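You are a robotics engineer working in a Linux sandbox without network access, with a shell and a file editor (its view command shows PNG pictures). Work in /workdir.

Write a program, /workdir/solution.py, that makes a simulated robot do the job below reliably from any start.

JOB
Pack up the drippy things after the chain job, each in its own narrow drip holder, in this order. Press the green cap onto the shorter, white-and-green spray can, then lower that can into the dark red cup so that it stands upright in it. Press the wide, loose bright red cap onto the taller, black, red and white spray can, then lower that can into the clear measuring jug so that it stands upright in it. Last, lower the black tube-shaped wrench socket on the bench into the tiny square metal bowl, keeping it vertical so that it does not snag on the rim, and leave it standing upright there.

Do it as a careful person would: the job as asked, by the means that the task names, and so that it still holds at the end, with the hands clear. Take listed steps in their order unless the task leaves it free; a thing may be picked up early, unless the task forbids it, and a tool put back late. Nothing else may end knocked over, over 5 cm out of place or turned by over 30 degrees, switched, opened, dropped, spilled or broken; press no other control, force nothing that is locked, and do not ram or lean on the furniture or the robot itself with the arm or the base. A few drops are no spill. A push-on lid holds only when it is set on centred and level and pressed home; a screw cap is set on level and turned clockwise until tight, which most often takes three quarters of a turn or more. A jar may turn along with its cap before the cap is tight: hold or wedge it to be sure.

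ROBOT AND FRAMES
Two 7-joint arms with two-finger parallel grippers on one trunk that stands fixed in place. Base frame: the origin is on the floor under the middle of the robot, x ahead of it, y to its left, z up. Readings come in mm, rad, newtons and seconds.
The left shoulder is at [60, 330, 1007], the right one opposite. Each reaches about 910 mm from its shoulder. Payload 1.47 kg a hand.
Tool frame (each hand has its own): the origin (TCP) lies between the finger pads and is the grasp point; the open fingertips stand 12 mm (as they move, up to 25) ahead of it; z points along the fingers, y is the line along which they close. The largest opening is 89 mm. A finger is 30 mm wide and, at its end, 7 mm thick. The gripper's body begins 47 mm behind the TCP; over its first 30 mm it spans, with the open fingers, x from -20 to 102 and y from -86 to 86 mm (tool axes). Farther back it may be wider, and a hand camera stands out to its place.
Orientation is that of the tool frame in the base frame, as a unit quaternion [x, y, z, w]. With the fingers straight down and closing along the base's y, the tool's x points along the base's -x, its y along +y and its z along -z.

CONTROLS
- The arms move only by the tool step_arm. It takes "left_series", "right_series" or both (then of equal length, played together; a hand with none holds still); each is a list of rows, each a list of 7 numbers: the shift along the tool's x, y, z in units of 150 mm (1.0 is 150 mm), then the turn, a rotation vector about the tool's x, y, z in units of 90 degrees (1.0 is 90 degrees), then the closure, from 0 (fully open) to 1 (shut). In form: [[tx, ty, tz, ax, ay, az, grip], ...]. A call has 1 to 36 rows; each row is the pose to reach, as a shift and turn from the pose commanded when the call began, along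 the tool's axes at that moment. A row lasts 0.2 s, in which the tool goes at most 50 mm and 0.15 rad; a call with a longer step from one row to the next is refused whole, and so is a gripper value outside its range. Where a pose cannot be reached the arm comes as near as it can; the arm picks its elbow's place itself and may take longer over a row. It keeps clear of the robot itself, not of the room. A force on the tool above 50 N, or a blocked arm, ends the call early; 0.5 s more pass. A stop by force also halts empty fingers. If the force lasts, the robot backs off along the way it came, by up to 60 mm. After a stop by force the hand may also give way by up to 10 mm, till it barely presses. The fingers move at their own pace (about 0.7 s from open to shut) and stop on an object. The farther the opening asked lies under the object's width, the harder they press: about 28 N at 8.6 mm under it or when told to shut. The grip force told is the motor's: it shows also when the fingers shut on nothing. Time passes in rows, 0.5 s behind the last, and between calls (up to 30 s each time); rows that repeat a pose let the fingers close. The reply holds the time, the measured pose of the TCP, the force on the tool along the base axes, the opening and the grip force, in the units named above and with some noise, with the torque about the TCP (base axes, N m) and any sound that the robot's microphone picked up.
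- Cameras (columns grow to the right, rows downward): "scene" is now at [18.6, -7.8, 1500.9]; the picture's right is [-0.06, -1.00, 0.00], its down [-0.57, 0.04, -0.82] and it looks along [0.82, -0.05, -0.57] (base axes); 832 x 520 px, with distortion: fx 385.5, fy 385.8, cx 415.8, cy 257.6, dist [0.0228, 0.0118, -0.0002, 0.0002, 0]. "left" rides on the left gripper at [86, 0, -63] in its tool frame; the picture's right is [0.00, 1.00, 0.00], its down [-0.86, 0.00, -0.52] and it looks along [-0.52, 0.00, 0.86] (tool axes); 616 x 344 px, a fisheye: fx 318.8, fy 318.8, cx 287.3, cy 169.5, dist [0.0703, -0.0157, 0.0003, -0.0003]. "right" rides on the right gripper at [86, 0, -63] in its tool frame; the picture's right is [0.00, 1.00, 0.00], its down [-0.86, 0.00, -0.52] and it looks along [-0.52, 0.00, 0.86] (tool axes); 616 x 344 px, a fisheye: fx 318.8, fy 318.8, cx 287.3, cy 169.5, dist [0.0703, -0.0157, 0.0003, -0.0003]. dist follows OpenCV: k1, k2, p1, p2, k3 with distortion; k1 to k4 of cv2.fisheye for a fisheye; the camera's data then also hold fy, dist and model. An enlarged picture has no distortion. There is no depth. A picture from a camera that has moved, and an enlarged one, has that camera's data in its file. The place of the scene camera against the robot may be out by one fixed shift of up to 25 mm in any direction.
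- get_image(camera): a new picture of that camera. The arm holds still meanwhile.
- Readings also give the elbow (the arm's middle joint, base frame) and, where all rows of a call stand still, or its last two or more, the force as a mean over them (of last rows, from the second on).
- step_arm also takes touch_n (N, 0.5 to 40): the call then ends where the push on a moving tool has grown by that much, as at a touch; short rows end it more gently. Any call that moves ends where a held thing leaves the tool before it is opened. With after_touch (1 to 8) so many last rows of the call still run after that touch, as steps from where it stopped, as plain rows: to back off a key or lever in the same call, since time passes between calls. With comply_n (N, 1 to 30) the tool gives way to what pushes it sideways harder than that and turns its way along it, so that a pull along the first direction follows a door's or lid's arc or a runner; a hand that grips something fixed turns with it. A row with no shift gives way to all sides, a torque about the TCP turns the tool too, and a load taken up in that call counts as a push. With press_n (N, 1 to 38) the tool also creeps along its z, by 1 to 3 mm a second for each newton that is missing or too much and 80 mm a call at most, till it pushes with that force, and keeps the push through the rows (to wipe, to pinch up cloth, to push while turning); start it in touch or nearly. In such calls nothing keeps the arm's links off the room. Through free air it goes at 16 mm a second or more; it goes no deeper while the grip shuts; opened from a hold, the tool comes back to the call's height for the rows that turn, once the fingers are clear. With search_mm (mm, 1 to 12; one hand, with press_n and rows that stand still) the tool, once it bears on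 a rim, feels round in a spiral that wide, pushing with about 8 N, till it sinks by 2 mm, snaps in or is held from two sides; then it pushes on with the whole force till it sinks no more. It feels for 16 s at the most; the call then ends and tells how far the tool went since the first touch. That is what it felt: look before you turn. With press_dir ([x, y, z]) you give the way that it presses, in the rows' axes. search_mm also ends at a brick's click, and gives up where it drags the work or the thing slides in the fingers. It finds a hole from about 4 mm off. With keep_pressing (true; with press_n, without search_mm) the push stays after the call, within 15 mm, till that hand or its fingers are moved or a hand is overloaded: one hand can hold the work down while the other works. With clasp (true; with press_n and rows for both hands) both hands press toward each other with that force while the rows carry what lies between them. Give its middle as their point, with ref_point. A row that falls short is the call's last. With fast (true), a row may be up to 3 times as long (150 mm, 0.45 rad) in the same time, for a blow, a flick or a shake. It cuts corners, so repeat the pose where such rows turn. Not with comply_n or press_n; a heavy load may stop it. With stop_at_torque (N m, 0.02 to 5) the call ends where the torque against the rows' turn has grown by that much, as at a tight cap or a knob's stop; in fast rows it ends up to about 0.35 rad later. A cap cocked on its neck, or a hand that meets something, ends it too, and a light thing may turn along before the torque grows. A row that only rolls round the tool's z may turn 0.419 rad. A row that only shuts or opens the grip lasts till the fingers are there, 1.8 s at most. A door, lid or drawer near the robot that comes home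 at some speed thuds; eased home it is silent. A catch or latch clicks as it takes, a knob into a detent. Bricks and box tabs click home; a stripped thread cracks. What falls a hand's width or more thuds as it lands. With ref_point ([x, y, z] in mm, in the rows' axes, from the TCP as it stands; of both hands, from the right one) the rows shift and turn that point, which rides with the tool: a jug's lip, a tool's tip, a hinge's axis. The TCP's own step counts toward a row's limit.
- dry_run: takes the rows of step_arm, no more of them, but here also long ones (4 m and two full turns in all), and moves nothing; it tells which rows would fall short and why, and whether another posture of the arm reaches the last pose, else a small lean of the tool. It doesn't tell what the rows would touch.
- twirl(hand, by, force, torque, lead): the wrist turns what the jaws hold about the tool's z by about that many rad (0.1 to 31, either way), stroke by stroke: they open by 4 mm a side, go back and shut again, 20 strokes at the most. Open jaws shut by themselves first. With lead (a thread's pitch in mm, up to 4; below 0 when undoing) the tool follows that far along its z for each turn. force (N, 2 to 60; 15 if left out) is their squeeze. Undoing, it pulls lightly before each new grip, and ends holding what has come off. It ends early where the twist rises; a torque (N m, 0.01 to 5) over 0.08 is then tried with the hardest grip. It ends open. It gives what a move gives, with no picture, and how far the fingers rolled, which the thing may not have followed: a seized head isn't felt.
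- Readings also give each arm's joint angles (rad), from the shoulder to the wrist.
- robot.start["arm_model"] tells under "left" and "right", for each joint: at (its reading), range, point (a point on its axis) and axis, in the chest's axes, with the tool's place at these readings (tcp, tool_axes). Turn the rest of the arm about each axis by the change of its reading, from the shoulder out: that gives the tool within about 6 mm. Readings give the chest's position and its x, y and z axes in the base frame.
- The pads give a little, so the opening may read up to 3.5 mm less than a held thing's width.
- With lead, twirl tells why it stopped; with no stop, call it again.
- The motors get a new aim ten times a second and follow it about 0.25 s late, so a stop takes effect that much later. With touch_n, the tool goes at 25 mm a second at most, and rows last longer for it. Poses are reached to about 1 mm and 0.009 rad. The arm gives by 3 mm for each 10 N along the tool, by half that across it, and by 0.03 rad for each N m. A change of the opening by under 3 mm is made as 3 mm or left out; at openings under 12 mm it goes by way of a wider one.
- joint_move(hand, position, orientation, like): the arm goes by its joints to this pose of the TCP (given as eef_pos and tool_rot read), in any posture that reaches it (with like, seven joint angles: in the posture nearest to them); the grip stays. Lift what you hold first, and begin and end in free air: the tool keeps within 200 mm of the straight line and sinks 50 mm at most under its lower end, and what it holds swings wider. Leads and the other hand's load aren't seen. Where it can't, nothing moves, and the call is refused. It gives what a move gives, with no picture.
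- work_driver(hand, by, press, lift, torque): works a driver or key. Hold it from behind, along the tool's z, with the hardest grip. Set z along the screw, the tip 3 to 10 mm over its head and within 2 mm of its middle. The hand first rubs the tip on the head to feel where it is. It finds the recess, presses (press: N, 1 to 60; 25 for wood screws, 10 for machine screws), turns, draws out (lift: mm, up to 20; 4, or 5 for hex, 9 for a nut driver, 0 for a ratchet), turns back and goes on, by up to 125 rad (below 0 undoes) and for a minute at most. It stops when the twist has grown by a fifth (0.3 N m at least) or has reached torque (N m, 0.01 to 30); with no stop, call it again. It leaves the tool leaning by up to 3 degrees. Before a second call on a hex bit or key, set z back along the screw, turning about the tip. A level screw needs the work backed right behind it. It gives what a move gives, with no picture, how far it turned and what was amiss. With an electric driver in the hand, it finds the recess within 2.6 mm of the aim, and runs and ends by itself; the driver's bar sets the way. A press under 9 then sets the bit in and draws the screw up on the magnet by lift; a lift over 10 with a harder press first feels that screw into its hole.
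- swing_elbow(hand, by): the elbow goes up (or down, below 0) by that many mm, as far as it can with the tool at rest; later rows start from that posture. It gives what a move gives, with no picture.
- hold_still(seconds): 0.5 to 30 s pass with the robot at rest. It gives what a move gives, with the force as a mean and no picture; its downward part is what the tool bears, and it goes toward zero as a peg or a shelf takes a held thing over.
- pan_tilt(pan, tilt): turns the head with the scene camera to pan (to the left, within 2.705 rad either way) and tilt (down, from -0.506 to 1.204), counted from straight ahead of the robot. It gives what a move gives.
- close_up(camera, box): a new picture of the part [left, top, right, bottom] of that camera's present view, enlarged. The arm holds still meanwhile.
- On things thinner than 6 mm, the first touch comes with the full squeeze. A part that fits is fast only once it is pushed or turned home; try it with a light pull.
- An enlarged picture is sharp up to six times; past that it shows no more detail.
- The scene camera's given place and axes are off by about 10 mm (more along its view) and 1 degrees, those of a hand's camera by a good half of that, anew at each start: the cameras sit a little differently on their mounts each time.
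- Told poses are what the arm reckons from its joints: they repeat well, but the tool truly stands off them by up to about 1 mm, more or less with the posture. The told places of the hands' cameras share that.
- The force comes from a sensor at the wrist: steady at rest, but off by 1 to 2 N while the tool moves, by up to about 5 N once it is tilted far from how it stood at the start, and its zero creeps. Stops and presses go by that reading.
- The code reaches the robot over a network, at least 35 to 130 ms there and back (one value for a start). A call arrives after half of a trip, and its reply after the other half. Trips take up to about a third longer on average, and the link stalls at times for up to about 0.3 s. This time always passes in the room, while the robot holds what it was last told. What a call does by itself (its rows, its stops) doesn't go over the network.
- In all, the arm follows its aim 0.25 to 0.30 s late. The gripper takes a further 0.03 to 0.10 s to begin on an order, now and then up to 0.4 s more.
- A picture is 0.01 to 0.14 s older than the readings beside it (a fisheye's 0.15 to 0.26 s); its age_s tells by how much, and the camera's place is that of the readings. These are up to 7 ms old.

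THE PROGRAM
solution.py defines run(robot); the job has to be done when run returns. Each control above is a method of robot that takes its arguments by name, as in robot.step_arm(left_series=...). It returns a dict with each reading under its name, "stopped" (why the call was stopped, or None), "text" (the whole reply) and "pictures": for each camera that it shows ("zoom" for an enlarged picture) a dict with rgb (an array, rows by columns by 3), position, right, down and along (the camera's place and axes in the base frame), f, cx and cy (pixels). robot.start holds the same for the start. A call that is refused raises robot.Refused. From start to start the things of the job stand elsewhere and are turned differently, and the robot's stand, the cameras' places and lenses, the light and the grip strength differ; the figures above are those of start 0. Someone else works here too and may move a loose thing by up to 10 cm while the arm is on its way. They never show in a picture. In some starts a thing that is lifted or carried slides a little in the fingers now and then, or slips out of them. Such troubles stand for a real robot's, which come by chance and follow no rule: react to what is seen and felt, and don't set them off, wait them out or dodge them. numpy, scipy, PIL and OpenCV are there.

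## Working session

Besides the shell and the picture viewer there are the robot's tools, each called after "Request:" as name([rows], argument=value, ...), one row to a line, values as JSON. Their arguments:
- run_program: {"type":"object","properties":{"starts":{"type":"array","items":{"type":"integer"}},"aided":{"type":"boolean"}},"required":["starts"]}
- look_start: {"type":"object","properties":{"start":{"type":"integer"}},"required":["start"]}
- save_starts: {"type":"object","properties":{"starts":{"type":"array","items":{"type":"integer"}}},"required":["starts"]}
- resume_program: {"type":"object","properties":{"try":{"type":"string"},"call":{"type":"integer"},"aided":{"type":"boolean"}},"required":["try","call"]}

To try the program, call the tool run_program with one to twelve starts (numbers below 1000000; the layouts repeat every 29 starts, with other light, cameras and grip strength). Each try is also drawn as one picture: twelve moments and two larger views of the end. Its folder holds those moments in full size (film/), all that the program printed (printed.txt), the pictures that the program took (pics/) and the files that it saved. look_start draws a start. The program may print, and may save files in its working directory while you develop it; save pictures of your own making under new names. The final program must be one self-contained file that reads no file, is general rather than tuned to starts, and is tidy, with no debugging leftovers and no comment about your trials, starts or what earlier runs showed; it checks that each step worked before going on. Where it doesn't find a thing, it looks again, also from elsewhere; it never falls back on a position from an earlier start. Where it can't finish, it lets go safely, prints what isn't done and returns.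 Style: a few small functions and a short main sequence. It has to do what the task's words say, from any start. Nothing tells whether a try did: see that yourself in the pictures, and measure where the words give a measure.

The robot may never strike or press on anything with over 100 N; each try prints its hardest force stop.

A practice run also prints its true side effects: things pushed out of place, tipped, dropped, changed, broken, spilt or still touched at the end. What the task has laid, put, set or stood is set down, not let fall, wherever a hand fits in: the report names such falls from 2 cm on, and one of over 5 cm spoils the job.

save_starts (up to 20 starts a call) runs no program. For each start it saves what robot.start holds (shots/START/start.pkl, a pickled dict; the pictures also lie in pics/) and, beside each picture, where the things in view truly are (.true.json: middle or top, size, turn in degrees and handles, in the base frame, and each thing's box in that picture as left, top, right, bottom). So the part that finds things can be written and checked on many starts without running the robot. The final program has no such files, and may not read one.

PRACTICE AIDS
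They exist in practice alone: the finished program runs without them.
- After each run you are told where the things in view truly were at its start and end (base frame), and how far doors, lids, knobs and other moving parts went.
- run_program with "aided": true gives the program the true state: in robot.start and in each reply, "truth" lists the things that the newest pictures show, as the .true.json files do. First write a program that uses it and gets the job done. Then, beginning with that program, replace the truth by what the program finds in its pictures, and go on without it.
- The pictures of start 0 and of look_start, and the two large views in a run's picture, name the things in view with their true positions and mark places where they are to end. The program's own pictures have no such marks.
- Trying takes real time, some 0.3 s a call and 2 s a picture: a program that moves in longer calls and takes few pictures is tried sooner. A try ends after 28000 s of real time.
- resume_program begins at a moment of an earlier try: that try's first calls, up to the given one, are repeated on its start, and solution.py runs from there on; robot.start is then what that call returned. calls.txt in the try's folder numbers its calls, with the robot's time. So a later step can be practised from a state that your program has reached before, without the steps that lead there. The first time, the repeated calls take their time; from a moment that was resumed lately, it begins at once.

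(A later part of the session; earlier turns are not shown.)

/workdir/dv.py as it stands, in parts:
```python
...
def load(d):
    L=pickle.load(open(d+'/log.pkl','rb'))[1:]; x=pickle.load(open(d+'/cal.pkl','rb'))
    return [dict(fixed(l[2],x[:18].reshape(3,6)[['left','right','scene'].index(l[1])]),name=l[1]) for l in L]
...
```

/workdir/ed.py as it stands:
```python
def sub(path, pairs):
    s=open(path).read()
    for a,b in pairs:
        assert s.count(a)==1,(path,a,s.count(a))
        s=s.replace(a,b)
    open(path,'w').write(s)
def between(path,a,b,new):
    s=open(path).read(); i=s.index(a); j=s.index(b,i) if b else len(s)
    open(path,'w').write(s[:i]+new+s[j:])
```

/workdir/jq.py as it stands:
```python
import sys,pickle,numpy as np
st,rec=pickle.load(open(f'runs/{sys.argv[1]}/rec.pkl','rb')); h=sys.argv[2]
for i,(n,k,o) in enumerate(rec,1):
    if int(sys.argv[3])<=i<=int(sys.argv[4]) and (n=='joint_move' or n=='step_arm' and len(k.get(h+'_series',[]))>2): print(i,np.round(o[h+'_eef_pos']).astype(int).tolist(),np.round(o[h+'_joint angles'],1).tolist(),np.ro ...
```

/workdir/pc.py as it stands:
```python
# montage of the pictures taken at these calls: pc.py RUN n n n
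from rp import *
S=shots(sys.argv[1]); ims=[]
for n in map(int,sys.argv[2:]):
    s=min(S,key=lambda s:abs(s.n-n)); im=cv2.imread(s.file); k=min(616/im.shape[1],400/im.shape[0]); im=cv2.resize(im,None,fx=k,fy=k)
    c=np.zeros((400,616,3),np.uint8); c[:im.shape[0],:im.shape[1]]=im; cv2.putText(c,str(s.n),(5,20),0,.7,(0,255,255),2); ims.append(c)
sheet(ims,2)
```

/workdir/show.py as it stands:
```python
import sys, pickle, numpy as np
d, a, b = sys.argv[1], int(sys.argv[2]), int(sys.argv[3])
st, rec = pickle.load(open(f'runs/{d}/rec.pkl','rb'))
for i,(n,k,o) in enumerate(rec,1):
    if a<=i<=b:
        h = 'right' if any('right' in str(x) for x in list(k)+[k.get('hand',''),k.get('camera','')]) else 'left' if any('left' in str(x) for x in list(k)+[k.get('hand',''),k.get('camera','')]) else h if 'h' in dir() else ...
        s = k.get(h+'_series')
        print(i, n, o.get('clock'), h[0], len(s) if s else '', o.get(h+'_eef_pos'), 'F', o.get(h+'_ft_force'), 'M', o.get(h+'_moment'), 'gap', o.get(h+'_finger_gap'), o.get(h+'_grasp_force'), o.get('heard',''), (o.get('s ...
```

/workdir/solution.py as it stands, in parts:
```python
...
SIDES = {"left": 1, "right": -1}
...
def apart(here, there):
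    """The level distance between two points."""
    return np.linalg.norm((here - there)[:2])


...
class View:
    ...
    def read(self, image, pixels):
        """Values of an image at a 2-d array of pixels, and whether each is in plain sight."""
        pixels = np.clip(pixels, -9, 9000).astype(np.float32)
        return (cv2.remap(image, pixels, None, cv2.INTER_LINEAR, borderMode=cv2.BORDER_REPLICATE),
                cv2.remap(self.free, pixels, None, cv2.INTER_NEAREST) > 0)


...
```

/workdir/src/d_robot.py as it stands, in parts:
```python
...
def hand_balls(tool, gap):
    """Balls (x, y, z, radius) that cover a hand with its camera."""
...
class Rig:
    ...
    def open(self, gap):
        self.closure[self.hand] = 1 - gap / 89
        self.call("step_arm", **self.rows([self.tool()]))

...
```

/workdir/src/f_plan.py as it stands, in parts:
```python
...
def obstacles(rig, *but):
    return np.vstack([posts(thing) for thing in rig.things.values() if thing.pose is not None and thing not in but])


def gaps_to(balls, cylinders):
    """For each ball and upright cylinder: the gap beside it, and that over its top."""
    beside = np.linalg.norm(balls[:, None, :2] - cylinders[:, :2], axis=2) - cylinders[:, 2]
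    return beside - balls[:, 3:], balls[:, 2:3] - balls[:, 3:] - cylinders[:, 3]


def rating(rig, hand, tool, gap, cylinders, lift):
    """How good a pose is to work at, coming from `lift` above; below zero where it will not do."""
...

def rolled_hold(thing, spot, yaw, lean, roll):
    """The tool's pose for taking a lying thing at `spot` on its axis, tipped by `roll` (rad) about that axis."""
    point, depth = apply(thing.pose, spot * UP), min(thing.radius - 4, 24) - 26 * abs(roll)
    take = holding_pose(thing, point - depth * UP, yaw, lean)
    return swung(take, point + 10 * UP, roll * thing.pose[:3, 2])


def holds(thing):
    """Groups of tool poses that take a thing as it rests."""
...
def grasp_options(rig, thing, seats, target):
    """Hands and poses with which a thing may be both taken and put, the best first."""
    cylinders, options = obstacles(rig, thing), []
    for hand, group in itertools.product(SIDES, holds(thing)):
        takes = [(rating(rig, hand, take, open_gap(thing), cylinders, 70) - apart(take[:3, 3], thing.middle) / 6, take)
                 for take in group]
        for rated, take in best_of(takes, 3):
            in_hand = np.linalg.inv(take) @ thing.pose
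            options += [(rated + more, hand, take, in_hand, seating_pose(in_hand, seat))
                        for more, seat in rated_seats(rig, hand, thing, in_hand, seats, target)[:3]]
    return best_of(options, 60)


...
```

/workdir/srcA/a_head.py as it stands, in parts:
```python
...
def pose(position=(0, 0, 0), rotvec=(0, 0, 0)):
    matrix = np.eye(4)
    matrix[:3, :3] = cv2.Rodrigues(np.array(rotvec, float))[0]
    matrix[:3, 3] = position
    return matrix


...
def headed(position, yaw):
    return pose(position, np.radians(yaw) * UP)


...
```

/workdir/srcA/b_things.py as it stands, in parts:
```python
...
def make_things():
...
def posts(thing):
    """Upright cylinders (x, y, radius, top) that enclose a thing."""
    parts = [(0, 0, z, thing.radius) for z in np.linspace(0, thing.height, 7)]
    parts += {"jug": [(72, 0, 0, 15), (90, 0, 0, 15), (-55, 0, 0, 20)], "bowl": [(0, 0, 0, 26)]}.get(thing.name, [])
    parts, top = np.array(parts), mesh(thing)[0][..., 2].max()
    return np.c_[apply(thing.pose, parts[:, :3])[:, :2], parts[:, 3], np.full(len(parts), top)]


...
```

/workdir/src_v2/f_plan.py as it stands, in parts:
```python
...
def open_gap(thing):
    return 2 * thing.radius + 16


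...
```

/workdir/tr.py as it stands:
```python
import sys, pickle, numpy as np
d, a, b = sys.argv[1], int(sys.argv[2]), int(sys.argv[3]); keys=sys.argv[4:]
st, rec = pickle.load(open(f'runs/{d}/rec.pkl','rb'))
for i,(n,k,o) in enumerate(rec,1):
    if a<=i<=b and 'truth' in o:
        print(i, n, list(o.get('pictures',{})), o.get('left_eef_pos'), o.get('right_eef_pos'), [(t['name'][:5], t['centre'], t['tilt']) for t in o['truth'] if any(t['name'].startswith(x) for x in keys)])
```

```bash
cd /workdir && for s in 0 1 4 6 14 22; do echo == $s; grep -E "HARNESS|TROUBLE|(plan|seat|hold) (short|tall)|NOPLAN|NOSEAT|can MISSING|left the tool" runs/031_start$s/log.txt | sed -n '/HARNESS/,$p' | grep -vE "82[34].0\] up|grip \[[-0-9. ,]*1(5[01]|7[3-6])\.[0-9]\] tilt [0-2]\.|not found|MISSING" | cut -c1-150 | head -26; done
```

```text
== 0
[94] HARNESS drop short can [650.0, 250.0, 820.0] toward 108
[98] TROUBLE the short can has left the fingers
[134] plan short can [558.3, 298.9, 863.5] left lean 38.0 yaw -68.1
[149] hold short can [0.23, 0.24, 0.24, 0.23] grip [-10.1, -3.8, 94.4] tilt 89.9 err [-0.2, 1.3, 0.9] truetilt 89 axis [-0.4, 0.9, 0.0]
[150] seat short can [700.0, 200.0, 820.0] up 1.0 lean -52.1 yaw 80.2
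[154] hold short can [0.15, 0.16, 0.16, 0.15] grip [-9.5, -3.3, 95.0] tilt 0.6 err [-0.7, 0.7, 1.8] truetilt 2
[164] plan short can [698.0, 200.4, 970.7] left lean 30.0 yaw -10.0
[259] plan tall can [668.4, -510.5, 993.7] right lean 30.0 yaw -20.0
[275] HARNESS drop tall can [700.0, -400.0, 820.0] toward 259
[279] TROUBLE the tall can has left the fingers
[315] plan tall can [756.8, -501.1, 858.6] right lean -0.0 yaw -88.5
[330] hold tall can [0.2, 0.21, 0.2, 0.2] grip [-5.3, -1.9, 104.5] tilt 89.9 err [-1.0, 0.0, -0.1] truetilt 90 axis [0.0, -1.0, 0.0]
[331] seat tall can [700.0, -250.0, 820.0] up 1.0 lean 89.9 yaw 60.0
[335] hold tall can [0.22, 0.23, 0.23, 0.23] grip [-6.0, -2.2, 104.7] tilt 0.4 err [-0.4, -0.1, -0.4] truetilt 0
[345] plan tall can [699.9, -249.4, 993.7] right lean 30.0 yaw 10.0
== 1
[108] HARNESS drop short can [550.0, 100.0, 820.0] toward 98
[112] TROUBLE the short can has left the fingers
== 4
[96] HARNESS drop short can [550.0, 50.0, 820.0] toward 91
[100] TROUBLE the short can has left the fingers
[136] plan short can [471.7, 118.7, 859.1] right lean 0.0 yaw 93.2
[152] hold short can [0.14, 0.17, 0.17, 0.16] grip [-5.3, 1.7, 93.3] tilt 89.5 err [-0.0, 0.4, 1.1] truetilt 90 axis [-0.1, 1.0, 0.0]
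[153] seat short can [700.0, 100.0, 820.0] up 1.0 lean 89.5 yaw -20.0
[157] hold short can [0.16, 0.17, 0.17, 0.17] grip [-5.2, 1.8, 93.2] tilt 0.2 err [0.0, 0.7, 1.0] truetilt 0
[168] plan short can [699.7, 100.3, 970.8] left lean 38.0 yaw -20.0
[261] plan tall can [540.8, -230.1, 993.7] right lean 30.0 yaw 10.0
[277] HARNESS drop tall can [600.0, -50.0, 820.0] toward 118
[281] TROUBLE the tall can has left the fingers
== 6
[109] HARNESS drop short can [650.0, 500.0, 820.0] toward 92
[110] step_arm t 169.7 left [644.9, 615.8, 983.1] F [-0.6, -0.2, -0.2] gap 0.0   the held thing left the tool; the commanded pose is now the thud []
[111] TROUBLE the short can has left the fingers
[147] plan short can [646.5, 604.8, 858.9] left lean 0.0 yaw 78.1
[162] hold short can [0.07, 0.11, 0.11, 0.1] grip [-5.2, 1.9, 113.7] tilt 90.2 err [1.3, -1.0, -0.2] truetilt 90 axis [0.2, 1.0, -0.0]
[163] seat short can [700.0, 500.0, 820.0] up 1.0 lean 90.1 yaw -20.0
[167] hold short can [0.23, 0.24, 0.24, 0.23] grip [-5.8, 2.8, 116.3] tilt 1.1 err [0.0, -0.4, -0.7] truetilt 1
[177] plan short can [698.7, 499.3, 970.7] left lean 30.0 yaw 10.0
[257] plan tall can [674.8, -478.0, 993.7] right lean 30.0 yaw -10.0
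[273] HARNESS drop tall can [700.0, -350.0, 820.0] toward 271
[277] TROUBLE the tall can has left the fingers
[313] plan tall can [741.8, -459.1, 859.3] right lean -0.0 yaw -90.7
[328] hold tall can [0.2, 0.23, 0.21, 0.21] grip [-7.5, -2.4, 106.1] tilt 89.8 err [-0.4, -1.1, 1.8] truetilt 89 axis [-0.0, -1.0, 0.0]
[329] seat tall can [700.0, -300.0, 820.0] up 1.0 lean 89.4 yaw 40.0
[333] hold tall can [-0.02, 0.22, 0.22, 0.21] grip [-9.2, -3.2, 115.7] tilt 5.1 err [-0.5, 0.1, 0.7] truetilt 5
[344] plan tall can [700.1, -300.1, 993.7] right lean 30.0 yaw -0.0
== 14
[112] HARNESS drop short can [700.0, 150.0, 820.0] toward 103
[116] TROUBLE the short can has left the fingers
[152] plan short can [513.5, 173.6, 858.6] right lean 0.0 yaw 113.2
[167] hold short can [0.14, 0.15, 0.15, 0.13] grip [-5.1, 1.8, 114.2] tilt 90.0 err [0.1, 0.7, 1.0] truetilt 90 axis [-0.4, 0.9, -0.0]
[168] seat short can [700.0, 0.0, 820.0] up 1.0 lean 90.2 yaw -0.0
[172] hold short can [0.14, 0.15, 0.15, 0.15] grip [-5.0, 1.9, 113.7] tilt 0.4 err [-2.0, -0.8, 1.0] truetilt 2
[182] plan short can [704.3, 1.9, 970.4] left lean 45.0 yaw -30.0
[200] step_arm t 354.3 left [657.6, 66.8, 1030.8] F [-0.3, -0.3, 0.8] gap 43.2   the held thing left the tool; the commanded pose is now the  []
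[201] TROUBLE the short can has left the fingers
[237] plan short can [729.1, -67.8, 859.2] right lean 0.0 yaw -32.6
[246] TROUBLE the short can is not where it was
[281] NOPLAN short can 884
[282] plan short can [754.2, -27.5, 864.0] left lean 38.0 yaw -32.7
[297] hold short can [0.24, 0.27, 0.27, 0.26] grip [-10.5, -3.6, 92.1] tilt 89.3 err [-0.1, -0.3, 1.1] truetilt 90 axis [0.8, -0.5, 0.0]
[297] NOSEAT 884
[298] seat short can [656.1, 226.0, 852.7] up 0.0 lean 37.3 yaw -60.1
[302] hold short can [0.23, 0.24, 0.24, 0.24] grip [-10.7, -3.5, 92.1] tilt 90.1 err [-0.9, -0.1, 0.3] truetilt 90 axis [0.5, -0.9, -0.0]
[313] plan short can [702.6, 144.8, 859.6] left lean 0.0 yaw -60.3
[329] hold short can [0.13, 0.15, 0.14, 0.14] grip [-5.1, -4.3, 93.3] tilt 89.8 err [0.2, 0.7, 0.5] truetilt 90 axis [0.5, -0.9, 0.0]
[330] seat short can [650.0, -50.0, 820.0] up 1.0 lean 89.9 yaw -100.0
[334] hold short can [0.11, 0.2, 0.19, 0.19] grip [-7.3, -6.1, 94.3] tilt 3.0 err [-0.9, -0.3, 0.3] truetilt 3
[344] plan short can [649.9, -48.8, 966.8] left lean 68.0 yaw -70.0
[359] hold short can [0.01, 0.23, 0.23, 0.22] grip [-0.5, 1.5, 169.7] tilt 0.5 err [0.1, 0.3, 0.4] truetilt 1
[361] TROUBLE the short can has not come along
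[367] plan short can [646.2, -47.9, 966.8] left lean 68.0 yaw -70.0
[383] hold short can [0.22, 0.22, 0.22, 0.22] grip [-0.4, -1.0, 147.3] tilt 0.1 err [0.4, 0.7, 0.2] truetilt 0
== 22
[93] HARNESS drop short can [650.0, 250.0, 820.0] toward 95
[97] TROUBLE the short can has left the fingers
[133] plan short can [564.9, 324.7, 863.1] left lean 38.0 yaw -64.3
[148] hold short can [0.26, 0.26, 0.26, 0.26] grip [-9.7, -3.5, 94.1] tilt 90.0 err [0.1, 0.8, 0.3] truetilt 90 axis [-0.4, 0.9, 0.0]
[149] seat short can [600.0, 200.0, 820.0] up 1.0 lean -52.1 yaw -80.0
[153] hold short can [0.17, 0.19, 0.18, 0.18] grip [-9.9, -3.4, 94.5] tilt 0.1 err [-0.3, 0.1, 0.5] truetilt 0
[163] plan short can [599.4, 200.9, 969.6] left lean 53.0 yaw -20.0
[178] hold short can [0.19, 0.18, 0.18, 0.17] grip [0.0, 0.4, 149.2] tilt 0.3 err [-1.3, 0.0, 0.9] truetilt 0
[183] hold short can [0.21, 0.2, 0.2, 0.19] grip [-0.0, 0.4, 149.1] tilt 0.1 err [-1.4, 0.1, 0.9] truetilt 0
[187] hold short can [0.16, 0.17, 0.16, 0.14] grip [-0.1, 0.4, 149.2] tilt 0.3 err [-1.4, 0.0, 0.9] truetilt 0
[245] plan tall can [646.9, -528.0, 993.7] right lean 30.0 yaw -20.0
[261] HARNESS drop tall can [700.0, -400.0, 820.0] toward 70
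[265] TROUBLE the tall can has left the fingers
[300] NOPLAN tall can 780
[301] plan tall can [575.6, -317.0, 863.6] right lean 23.0 yaw 62.2
[316] hold tall can [0.27, 0.28, 0.28, 0.28] grip [-10.0, -3.5, 33.5] tilt 90.5 err [0.7, 0.6, 1.0] truetilt 91 axis [0.5, 0.9, -0.0]
[316] NOSEAT 780
[317] seat tall can [550.4, 164.0, 852.7] up 0.0 lean 23.6 yaw 60.0
[321] hold tall can [0.17, 0.25, 0.23, 0.2] grip [-17.0, -3.3, 31.2] tilt 89.1 err [2.7, 1.2, -4.1] truetilt 91 axis [0.5, 0.9, 0.0]
[333] plan tall can [602.8, 254.4, 858.8] left lean -0.0 yaw 59.8
[348] hold tall can [0.19, 0.2, 0.2, 0.2] grip [-7.2, 0.1, 105.6] tilt 89.9 err [0.1, 0.7, 0.7] truetilt 90 axis [0.5, 0.9, 0.0]
[349] seat tall can [550.0, 0.0, 820.0] up 1.0 lean 90.2 yaw -100.0
[354] hold tall can [0.16, 0.19, 0.19, 0.18] grip [-6.9, 0.0, 105.7] tilt 0.6 err [-0.0, 0.2, 1.0] truetilt 1
[365] plan tall can [548.9, -0.3, 993.7] right lean 30.0 yaw 30.0
```

```bash
cd /workdir && echo "== 1"; python3 tr.py 031_start1 110 122 chain | cut -c1-170; echo "== 4"; python3 tr.py 031_start4 279 292 "spray" | cut -c1-170; echo "== 14"; sed -n '/^\[383\]/,$p' runs/031_start14/log.txt | grep -E "HARNESS|TROUBLE|plan |seat |NOPLAN|NOSEAT|left the tool|SLID" | cut -c1-150 | head -20; echo; python3 - <<'E'
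import pickle,numpy as np
for s,names in ((14,('dark red parts cup','measuring jug','spray can')),(22,None)):
    st,rec=pickle.load(open(f'/workdir/runs/031_start{s}/rec.pkl','rb')); last={}
    print('==',s)
    for i,(n,k,o) in enumerate(rec):
        for t in o.get('truth',[]):
            nm=t['name']
            if (nm in ('dark red parts cup','measuring jug') or 'brush' in nm):
                c=np.array(t['centre'])
                if nm in last and np.linalg.norm(c-last[nm])>4: print(i+1,n,nm,last[nm],'->',c)
                last[nm]=c
E
```

```text
== 1
110 step_arm [] [534.6, 214.0, 945.1] [400.1, -560.0, 1200.0] [('chain', [543.0, 161.0, 901.0], 50)]
111 step_arm [] [534.7, 214.0, 945.4] [400.1, -560.0, 1200.0] [('chain', [427.0, 161.0, 812.0], 110)]
112 step_arm [] [534.7, 214.0, 945.3] [400.1, -560.0, 1200.0] [('chain', [317.0, 12.0, 57.0], 96)]
113 step_arm [] [401.8, 561.5, 1198.5] [400.1, -560.0, 1200.0] [('chain', [915.0, 697.0, 33.0], 90)]
114 joint_move [] [400.4, 560.0, 1200.1] [400.0, -560.0, 1200.0] [('chain', [963.0, 753.0, 33.0], 90)]
115 joint_move [] [400.4, 560.1, 1200.1] [400.1, -560.0, 1200.0] [('chain', [993.0, 788.0, 33.0], 90)]
116 close_up ['zoom'] None None [('chain', [994.0, 789.0, 33.0], 90)]
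117 close_up ['zoom'] None None [('chain', [997.0, 792.0, 33.0], 90)]
118 close_up ['zoom'] None None [('chain', [999.0, 795.0, 33.0], 90)]
119 step_arm [] [599.9, 469.6, 1230.7] [400.0, -559.9, 1200.0] [('chain', [1016.0, 815.0, 33.0], 90)]
120 hold_still [] [599.5, 469.5, 1230.2] [400.0, -560.1, 1200.0] [('chain', [1016.0, 815.0, 33.0], 90)]
121 get_image ['left'] None None [('chain', [1016.0, 815.0, 33.0], 90)]
122 step_arm [] [679.6, 360.8, 1129.7] [400.1, -559.9, 1200.0] [('chain', [1016.0, 815.0, 33.0], 90)]
== 4
279 step_arm [] [400.7, 559.9, 1200.0] [537.6, 64.8, 959.7] [('spray', [569.0, 9.0, 906.0], 50)]
280 step_arm [] [400.6, 559.9, 1200.0] [537.4, 65.2, 960.6] [('spray', [424.0, -24.0, 808.0], 120)]
281 step_arm [] [400.7, 559.9, 1200.0] [537.4, 65.0, 959.6] [('spray', [289.0, -63.0, 63.0], 107)]
282 step_arm [] [400.7, 559.9, 1200.0] [396.9, -560.4, 1199.0] [('spray', [210.0, -639.0, 33.0], 90)]
283 step_arm [] [400.7, 559.9, 1200.0] [400.0, -560.3, 1199.2] [('spray', [210.0, -639.0, 33.0], 90)]
284 joint_move [] [400.6, 559.8, 1199.9] [400.4, -560.1, 1200.4] [('spray', [210.0, -639.0, 33.0], 90)]
285 joint_move [] [400.7, 559.8, 1200.0] [400.2, -560.3, 1200.4] [('spray', [210.0, -639.0, 33.0], 90)]
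286 close_up ['zoom'] None None [('spray', [210.0, -639.0, 33.0], 90)]
287 close_up ['zoom'] None None [('spray', [210.0, -639.0, 33.0], 90)]
288 close_up ['zoom'] None None [('spray', [210.0, -639.0, 33.0], 90)]
289 step_arm [] [490.0, 359.8, 1250.0] [400.3, -560.6, 1200.3] [('spray', [210.0, -639.0, 33.0], 90)]
290 hold_still [] [490.0, 359.8, 1250.0] [400.2, -560.6, 1200.3] [('spray', [210.0, -639.0, 33.0], 90)]
291 get_image ['left'] None None [('spray', [210.0, -639.0, 33.0], 90)]
292 step_arm [] [569.7, 249.8, 1150.1] [400.3, -560.4, 1200.3] [('spray', [210.0, -639.0, 33.0], 90)]
== 14
[384] seat short can [891.7, 24.1, 824.0] up 1.0 lean 68.0 yaw -20.0
[408] plan red cap [590.4, -420.9, 850.2] right lean 30.0 yaw -10.0
[421] TROUBLE the red cap has left the fingers
[456] plan red cap [588.1, -425.1, 850.2] right lean 30.0 yaw -10.0
[473] seat red cap [725.2, -323.2, 967.5] up 1.0 lean 30.1 yaw 0.1
[496] plan tall can [724.6, -323.7, 993.7] right lean 30.0 yaw -0.0
[512] HARNESS drop tall can [650.0, -350.0, 820.0] toward 248
[516] TROUBLE the tall can has left the fingers
[550] TROUBLE the tall can is not found
[583] TROUBLE the tall can is not found
[616] TROUBLE the tall can is not found
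[649] TROUBLE the tall can is not found
[682] TROUBLE the tall can is not found
[715] TROUBLE the tall can is not found

== 14
200 step_arm dark red parts cup [809.  11. 843.] -> [885.  13. 843.]
201 step_arm dark red parts cup [885.  13. 843.] -> [891.  24. 843.]
239 step_arm measuring jug [ 552. -241.  892.] -> [ 662. -137.  896.]
247 step_arm measuring jug [ 665. -136.  895.] -> [ 638. -193.  892.]
396 step_arm dark red parts cup [891.  24. 843.] -> [830.  15. 843.]
== 22
266 step_arm measuring jug [ 566. -176.  892.] -> [ 560. -174.  892.]
289 step_arm green nylon brush [ 798. -184.  830.] -> [ 798. -208.  827.]
289 step_arm yellow wire brush [ 793. -139.  830.] -> [813. -94. 830.]
313 step_arm measuring jug [ 559. -174.  892.] -> [ 552. -170.  892.]
```

```bash
cd /workdir && python3 tr.py 031_start14 235 250 chain meas | cut -c1-210; python3 show.py 031_start14 236 248 | cut -c1-200; grep -E "^\[(23[5-9]|24[0-9])\]" runs/031_start14/log.txt | cut -c1-170; python3 pc.py 031_start14 203 205 241 242 245 246
```

```text
235 joint_move [] [400.0, 560.2, 1200.1] [399.9, -559.6, 1199.6] [('chain', [718.0, -62.0, 853.0], 90), ('measu', [552.0, -241.0, 892.0], 0)]
236 joint_move [] [400.0, 560.1, 1200.0] [400.0, -559.6, 1199.7] [('chain', [718.0, -62.0, 853.0], 90), ('measu', [552.0, -241.0, 892.0], 0)]
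237 dry_run [] None None [('chain', [718.0, -62.0, 853.0], 90), ('measu', [552.0, -241.0, 892.0], 0)]
238 step_arm [] [400.0, 560.1, 1200.0] [400.0, -559.6, 1199.7] [('chain', [718.0, -62.0, 853.0], 90), ('measu', [552.0, -241.0, 892.0], 0)]
239 step_arm [] [400.0, 560.3, 1200.1] [727.8, -65.8, 940.5] [('chain', [731.0, -42.0, 853.0], 90), ('measu', [662.0, -137.0, 896.0], 47)]
240 hold_still [] [400.0, 560.1, 1200.0] [727.4, -66.1, 940.9] [('chain', [744.0, -21.0, 853.0], 90), ('measu', [662.0, -137.0, 896.0], 47)]
241 get_image ['right'] None None [('chain', [744.0, -21.0, 853.0], 90), ('measu', [662.0, -137.0, 896.0], 47)]
242 close_up ['zoom'] None None [('chain', [744.0, -21.0, 853.0], 90), ('measu', [662.0, -137.0, 896.0], 47)]
243 step_arm [] [400.0, 560.1, 1200.1] [729.0, -67.8, 931.0] [('chain', [744.0, -21.0, 853.0], 90), ('measu', [665.0, -136.0, 895.0], 49)]
244 hold_still [] [400.0, 560.1, 1200.1] [728.9, -67.7, 931.2] [('chain', [744.0, -21.0, 853.0], 90), ('measu', [665.0, -136.0, 895.0], 49)]
245 get_image ['right'] None None [('chain', [744.0, -21.0, 853.0], 90), ('measu', [665.0, -136.0, 895.0], 49)]
246 close_up ['zoom'] None None [('chain', [744.0, -21.0, 853.0], 90), ('measu', [665.0, -136.0, 895.0], 49)]
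247 step_arm [] [400.0, 560.2, 1200.0] [402.3, -561.1, 1201.4] [('chain', [744.0, -21.0, 853.0], 90), ('measu', [638.0, -193.0, 892.0], 0)]
248 joint_move [] [400.0, 560.2, 1200.0] [400.4, -559.7, 1200.5] [('chain', [744.0, -21.0, 853.0], 90), ('measu', [638.0, -193.0, 892.0], 0)]
249 joint_move [] [400.0, 560.1, 1200.1] [400.5, -559.9, 1200.4] [('chain', [744.0, -21.0, 853.0], 90), ('measu', [638.0, -193.0, 892.0], 0)]
250 close_up ['zoom'] None None [('chain', [744.0, -21.0, 853.0], 90), ('measu', [638.0, -193.0, 892.0], 0)]
236 joint_move 429.7 r  [400.0, -559.6, 1199.7] F [-0.8, 0.8, -0.5] M [-0.14, -0.15, -0.07] gap 81.6 0.1  
237 dry_run None r 36 None F None M None gap None None  
238 step_arm 442.6 r 1 [400.0, -559.6, 1199.7] F [-0.6, 0.9, -0.6] M [-0.15, -0.13, -0.08] gap 81.6 0.1  
239 step_arm 448.9 r 28 [727.8, -65.8, 940.5] F [-0.1, 0.9, -0.7] M [-0.1, -0.05, -0.05] gap 81.6 0.1  
240 hold_still 450.0 r  [727.4, -66.1, 940.9] F [-0.2, 1.0, -0.6] M [-0.11, -0.05, -0.06] gap 81.6 0.0  
241 get_image None r  None F None M None gap None None  
242 close_up None r  None F None M None gap None None  
243 step_arm 452.5 r 6 [729.0, -67.8, 931.0] F [0.0, 1.3, -0.6] M [-0.15, -0.03, -0.05] gap 81.6 0.0  
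244 hold_still 453.6 r  [728.9, -67.7, 931.2] F [-0.1, 1.3, -0.7] M [-0.14, -0.03, -0.06] gap 81.6 0.0  
245 get_image None r  None F None M None gap None None  
246 close_up None r  None F None M None gap None None  
247 step_arm 460.9 r 29 [402.3, -561.1, 1201.4] F [-0.4, 0.9, -0.7] M [-0.14, -0.11, -0.08] gap 81.6 0.0  
248 joint_move 461.8 r  [400.4, -559.7, 1200.5] F [-0.4, 0.9, -0.4] M [-0.14, -0.1, -0.07] gap 81.6 0.0  
[235] find tall can  ([725.5, -323.3, 820.0], 0.0) [0.15] err [0.5, -0.3, 0.5] truetilt 0
[235] find short can  ([650.1, -18.6, 852.6], 89.8) [-0.01, 0.25, 0.25, 0.24] err [0.2, -0.4, -0.1] truetilt 90 axis [0.8, -0.5, 0.0]
[235] find red cap  ([590.9, -421.0, 820.0], 0.0) [0.21] err [0.9, -1.0, -0.5] truetilt 0
[235] find cup  ([891.5, 23.9, 820.0], 0.0) [-0.01, 0.21] err [0.5, -0.1, -0.5] truetilt 0
[235] find socket  ([485.0, 95.2, 820.0], 0.0) [0.31] err [-0.0, 0.2, 0.0] truetilt 0
[235] find bowl  ([524.3, 30.2, 820.0], 0.0) [0.14] err [0.3, 0.2, 0.0] truetilt 0
[235] find jug  ([554.5, -255.7, 820.0], 0.0) [0.13] err [1.7, -0.2, 0.5] truetilt 0 yawerr 1
[237] plan short can [729.1, -67.8, 859.2] right lean 0.0 yaw -32.6
[242] find short can  ([650.1, -18.6, 852.6], 89.8) [0.02, -0.04, -0.04, -0.05] err [-25.8, -41.4, -0.1] truetilt 90 axis [0.8, -0.5, 0.0]
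[246] find short can MISSING ([650.1, -18.6, 852.6], 89.8) [0.02, -0.02, -0.04, -0.05] err [-25.8, -41.4, -0.1] truetilt 90 axis [0.8, -0.5, 0.0]
[246] TROUBLE the short can is not where it was
```

View /workdir/my/m.png

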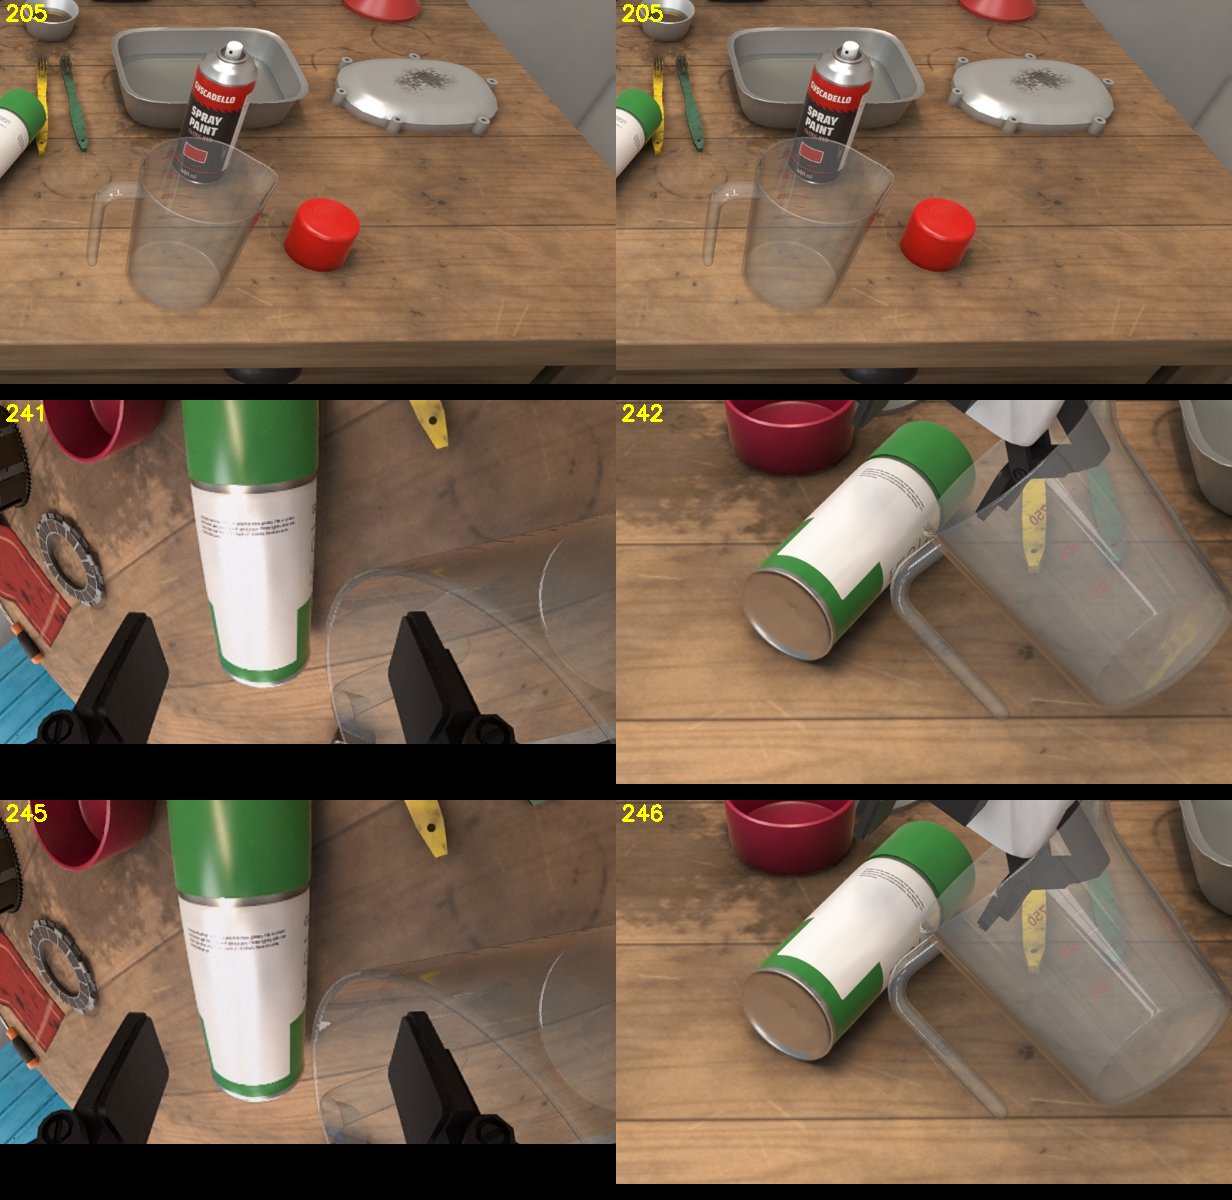

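```bash
cd /workdir && cat > t42.py <<'E'
import sys; sys.argv=['x','src']
from t40 import *
st,rec=pickle.load(open('runs/031_start14/rec.pkl','rb'))
n,k,o=rec[238]; prev=rec[237][2]
t0=pose(prev['right_eef_pos'],Rotation.from_quat(prev['right_tool_rot']).as_rotvec())
jug=make_things()['jug']
for r in k['right_series']:
    t=t0@pose(np.array(r[:3])*150,np.array(r[3:6])*np.pi/2); b=hand_balls(t,81.6); out=[]
    for p,y in (((554.5,-255.7),93),((642.7,-206.7),109)):
        jug.pose=headed((*p,820),y); out.append(round(np.maximum(*gaps_to(b,posts(jug))).min()))
    print(np.round(t[:3,3]),out)
print(o['text'][:600])
E
python3 t42.py | tail -24; python3 jq.py 031_start14 right 238 239 | cut -c1-200
```

```text
[ 666. -162.  999.] [25, 4]
[ 678. -143.  989.] [28, -6]
[ 691. -125.  979.] [35, -8]
[ 704. -106.  969.] [56, -5]
[716. -87. 959.] [77, -5]
[729. -68. 949.] [92, 3]
[729. -68. 939.] [86, 3]
clock: 448.9
left_eef_pos: [400.0, 560.3, 1200.1]
left_tool_rot: [0.964, -0.001, 0.266, 0.0]
left_ft_force: [-0.1, 0.4, 0.7]
left_moment: [-0.05, 0.03, -0.03]
left_finger_gap: 80.9
left_grasp_force: 0.1
left_joint angles: [-0.532, -0.513, -0.178, 2.023, 0.271, 1.216, -0.752]
left_elbow: [-30.0, 287.8, 1288.1]
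right_eef_pos: [727.8, -65.8, 940.5]
right_tool_rot: [0.945, -0.277, 0.048, -0.17]
right_ft_force: [-0.1, 0.9, -0.7]
right_moment: [-0.1, -0.05, -0.05]
right_finger_gap: 81.6
right_grasp_force: 0.1
right_joint angles: [0.031, 0.744, 0.445, 1.22, -0.091, 0.948, 0.941]
right_elbow: [291.8, 
239 [728, -66, 940] [0.0, 0.7, 0.4, 1.2, -0.1, 0.9, 0.9] [292, -300, 1191] 
```

```bash
cd /workdir && python3 t42.py | head -28 | tail -14; grep -h "find jug" runs/031_start14/log.txt | cut -c1-120 | uniq -f1 | tail -8 | head -5
```

```text
[ 577. -295. 1069.] [76, 83]
[ 590. -276. 1059.] [66, 66]
[ 603. -257. 1049.] [55, 55]
[ 615. -238. 1039.] [45, 45]
[ 628. -219. 1029.] [35, 35]
[ 641. -200. 1019.] [24, 24]
[ 653. -181. 1010.] [21, 15]
[ 666. -162.  999.] [25, 4]
[ 678. -143.  989.] [28, -6]
[ 691. -125.  979.] [35, -8]
[ 704. -106.  969.] [56, -5]
[716. -87. 959.] [77, -5]
[729. -68. 949.] [92, 3]
[729. -68. 939.] [86, 3]
[495] find jug  ([643.8, -207.7, 820.0], 0.0) [0.17] err [1.1, -1.0, 0.5] truetilt 0 yawerr -0
[550] find jug  ([643.9, -207.4, 820.0], 0.0) [0.14] err [1.2, -0.7, 0.5] truetilt 0 yawerr 0
[583] find jug  ([643.7, -207.7, 820.0], 0.0) [0.14] err [1.0, -1.0, 0.5] truetilt 0 yawerr 0
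[616] find jug  ([643.6, -207.7, 820.0], 0.0) [0.15] err [0.9, -1.0, 0.5] truetilt 0 yawerr 0
[649] find jug  ([643.7, -207.5, 820.0], 0.0) [0.14] err [1.0, -0.8, 0.5] truetilt 0 yawerr 0
```

```bash
cd /workdir && python3 - <<'E'
from ed import *
s=open('src/f_plan.py').read().replace('rolled_hold','lying_hold'); open('src/f_plan.py','w').write(s)
sub('src/f_plan.py',[("""    cylinders, options = obstacles(rig, thing), []
    for hand, group in itertools.product(SIDES, holds(thing)):
        takes = [(rating(rig, hand, take, open_gap(thing), cylinders, 70) - apart(take[:3, 3], thing.middle) / 6, take)
                 for take in group]
""","""    def insecurity(take):
        return apart(take[:3, 3], thing.middle) / 6 + 40 * abs(take[2, 1])

    cylinders, options = obstacles(rig, thing), []
    for hand, group in itertools.product(SIDES, holds(thing)):
        takes = [(rating(rig, hand, take, open_gap(thing), cylinders, 70) - insecurity(take), take) for take in group]
""")])
E
OMP_NUM_THREADS=1 timeout 500 python3 t40.py src 2>&1 | tail -3; ./build.sh final; awk 'length>120' solution.py | wc -l; grep -c -i -E "harness|truth|pickle|_note" solution.py; diff my/solution_029.py solution.py | grep -c '^[<>]'
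```

```text
['NONE', 'stand right spot 115 lean 38', 'lay right spot 72 lean 23', 'lay right spot 93 lean 15', 'stand left spot 93 lean 0', None]
33 NONE 1 lay 7 244
[((646, -36), -45)]
1303 solution.py
0
0
70
```

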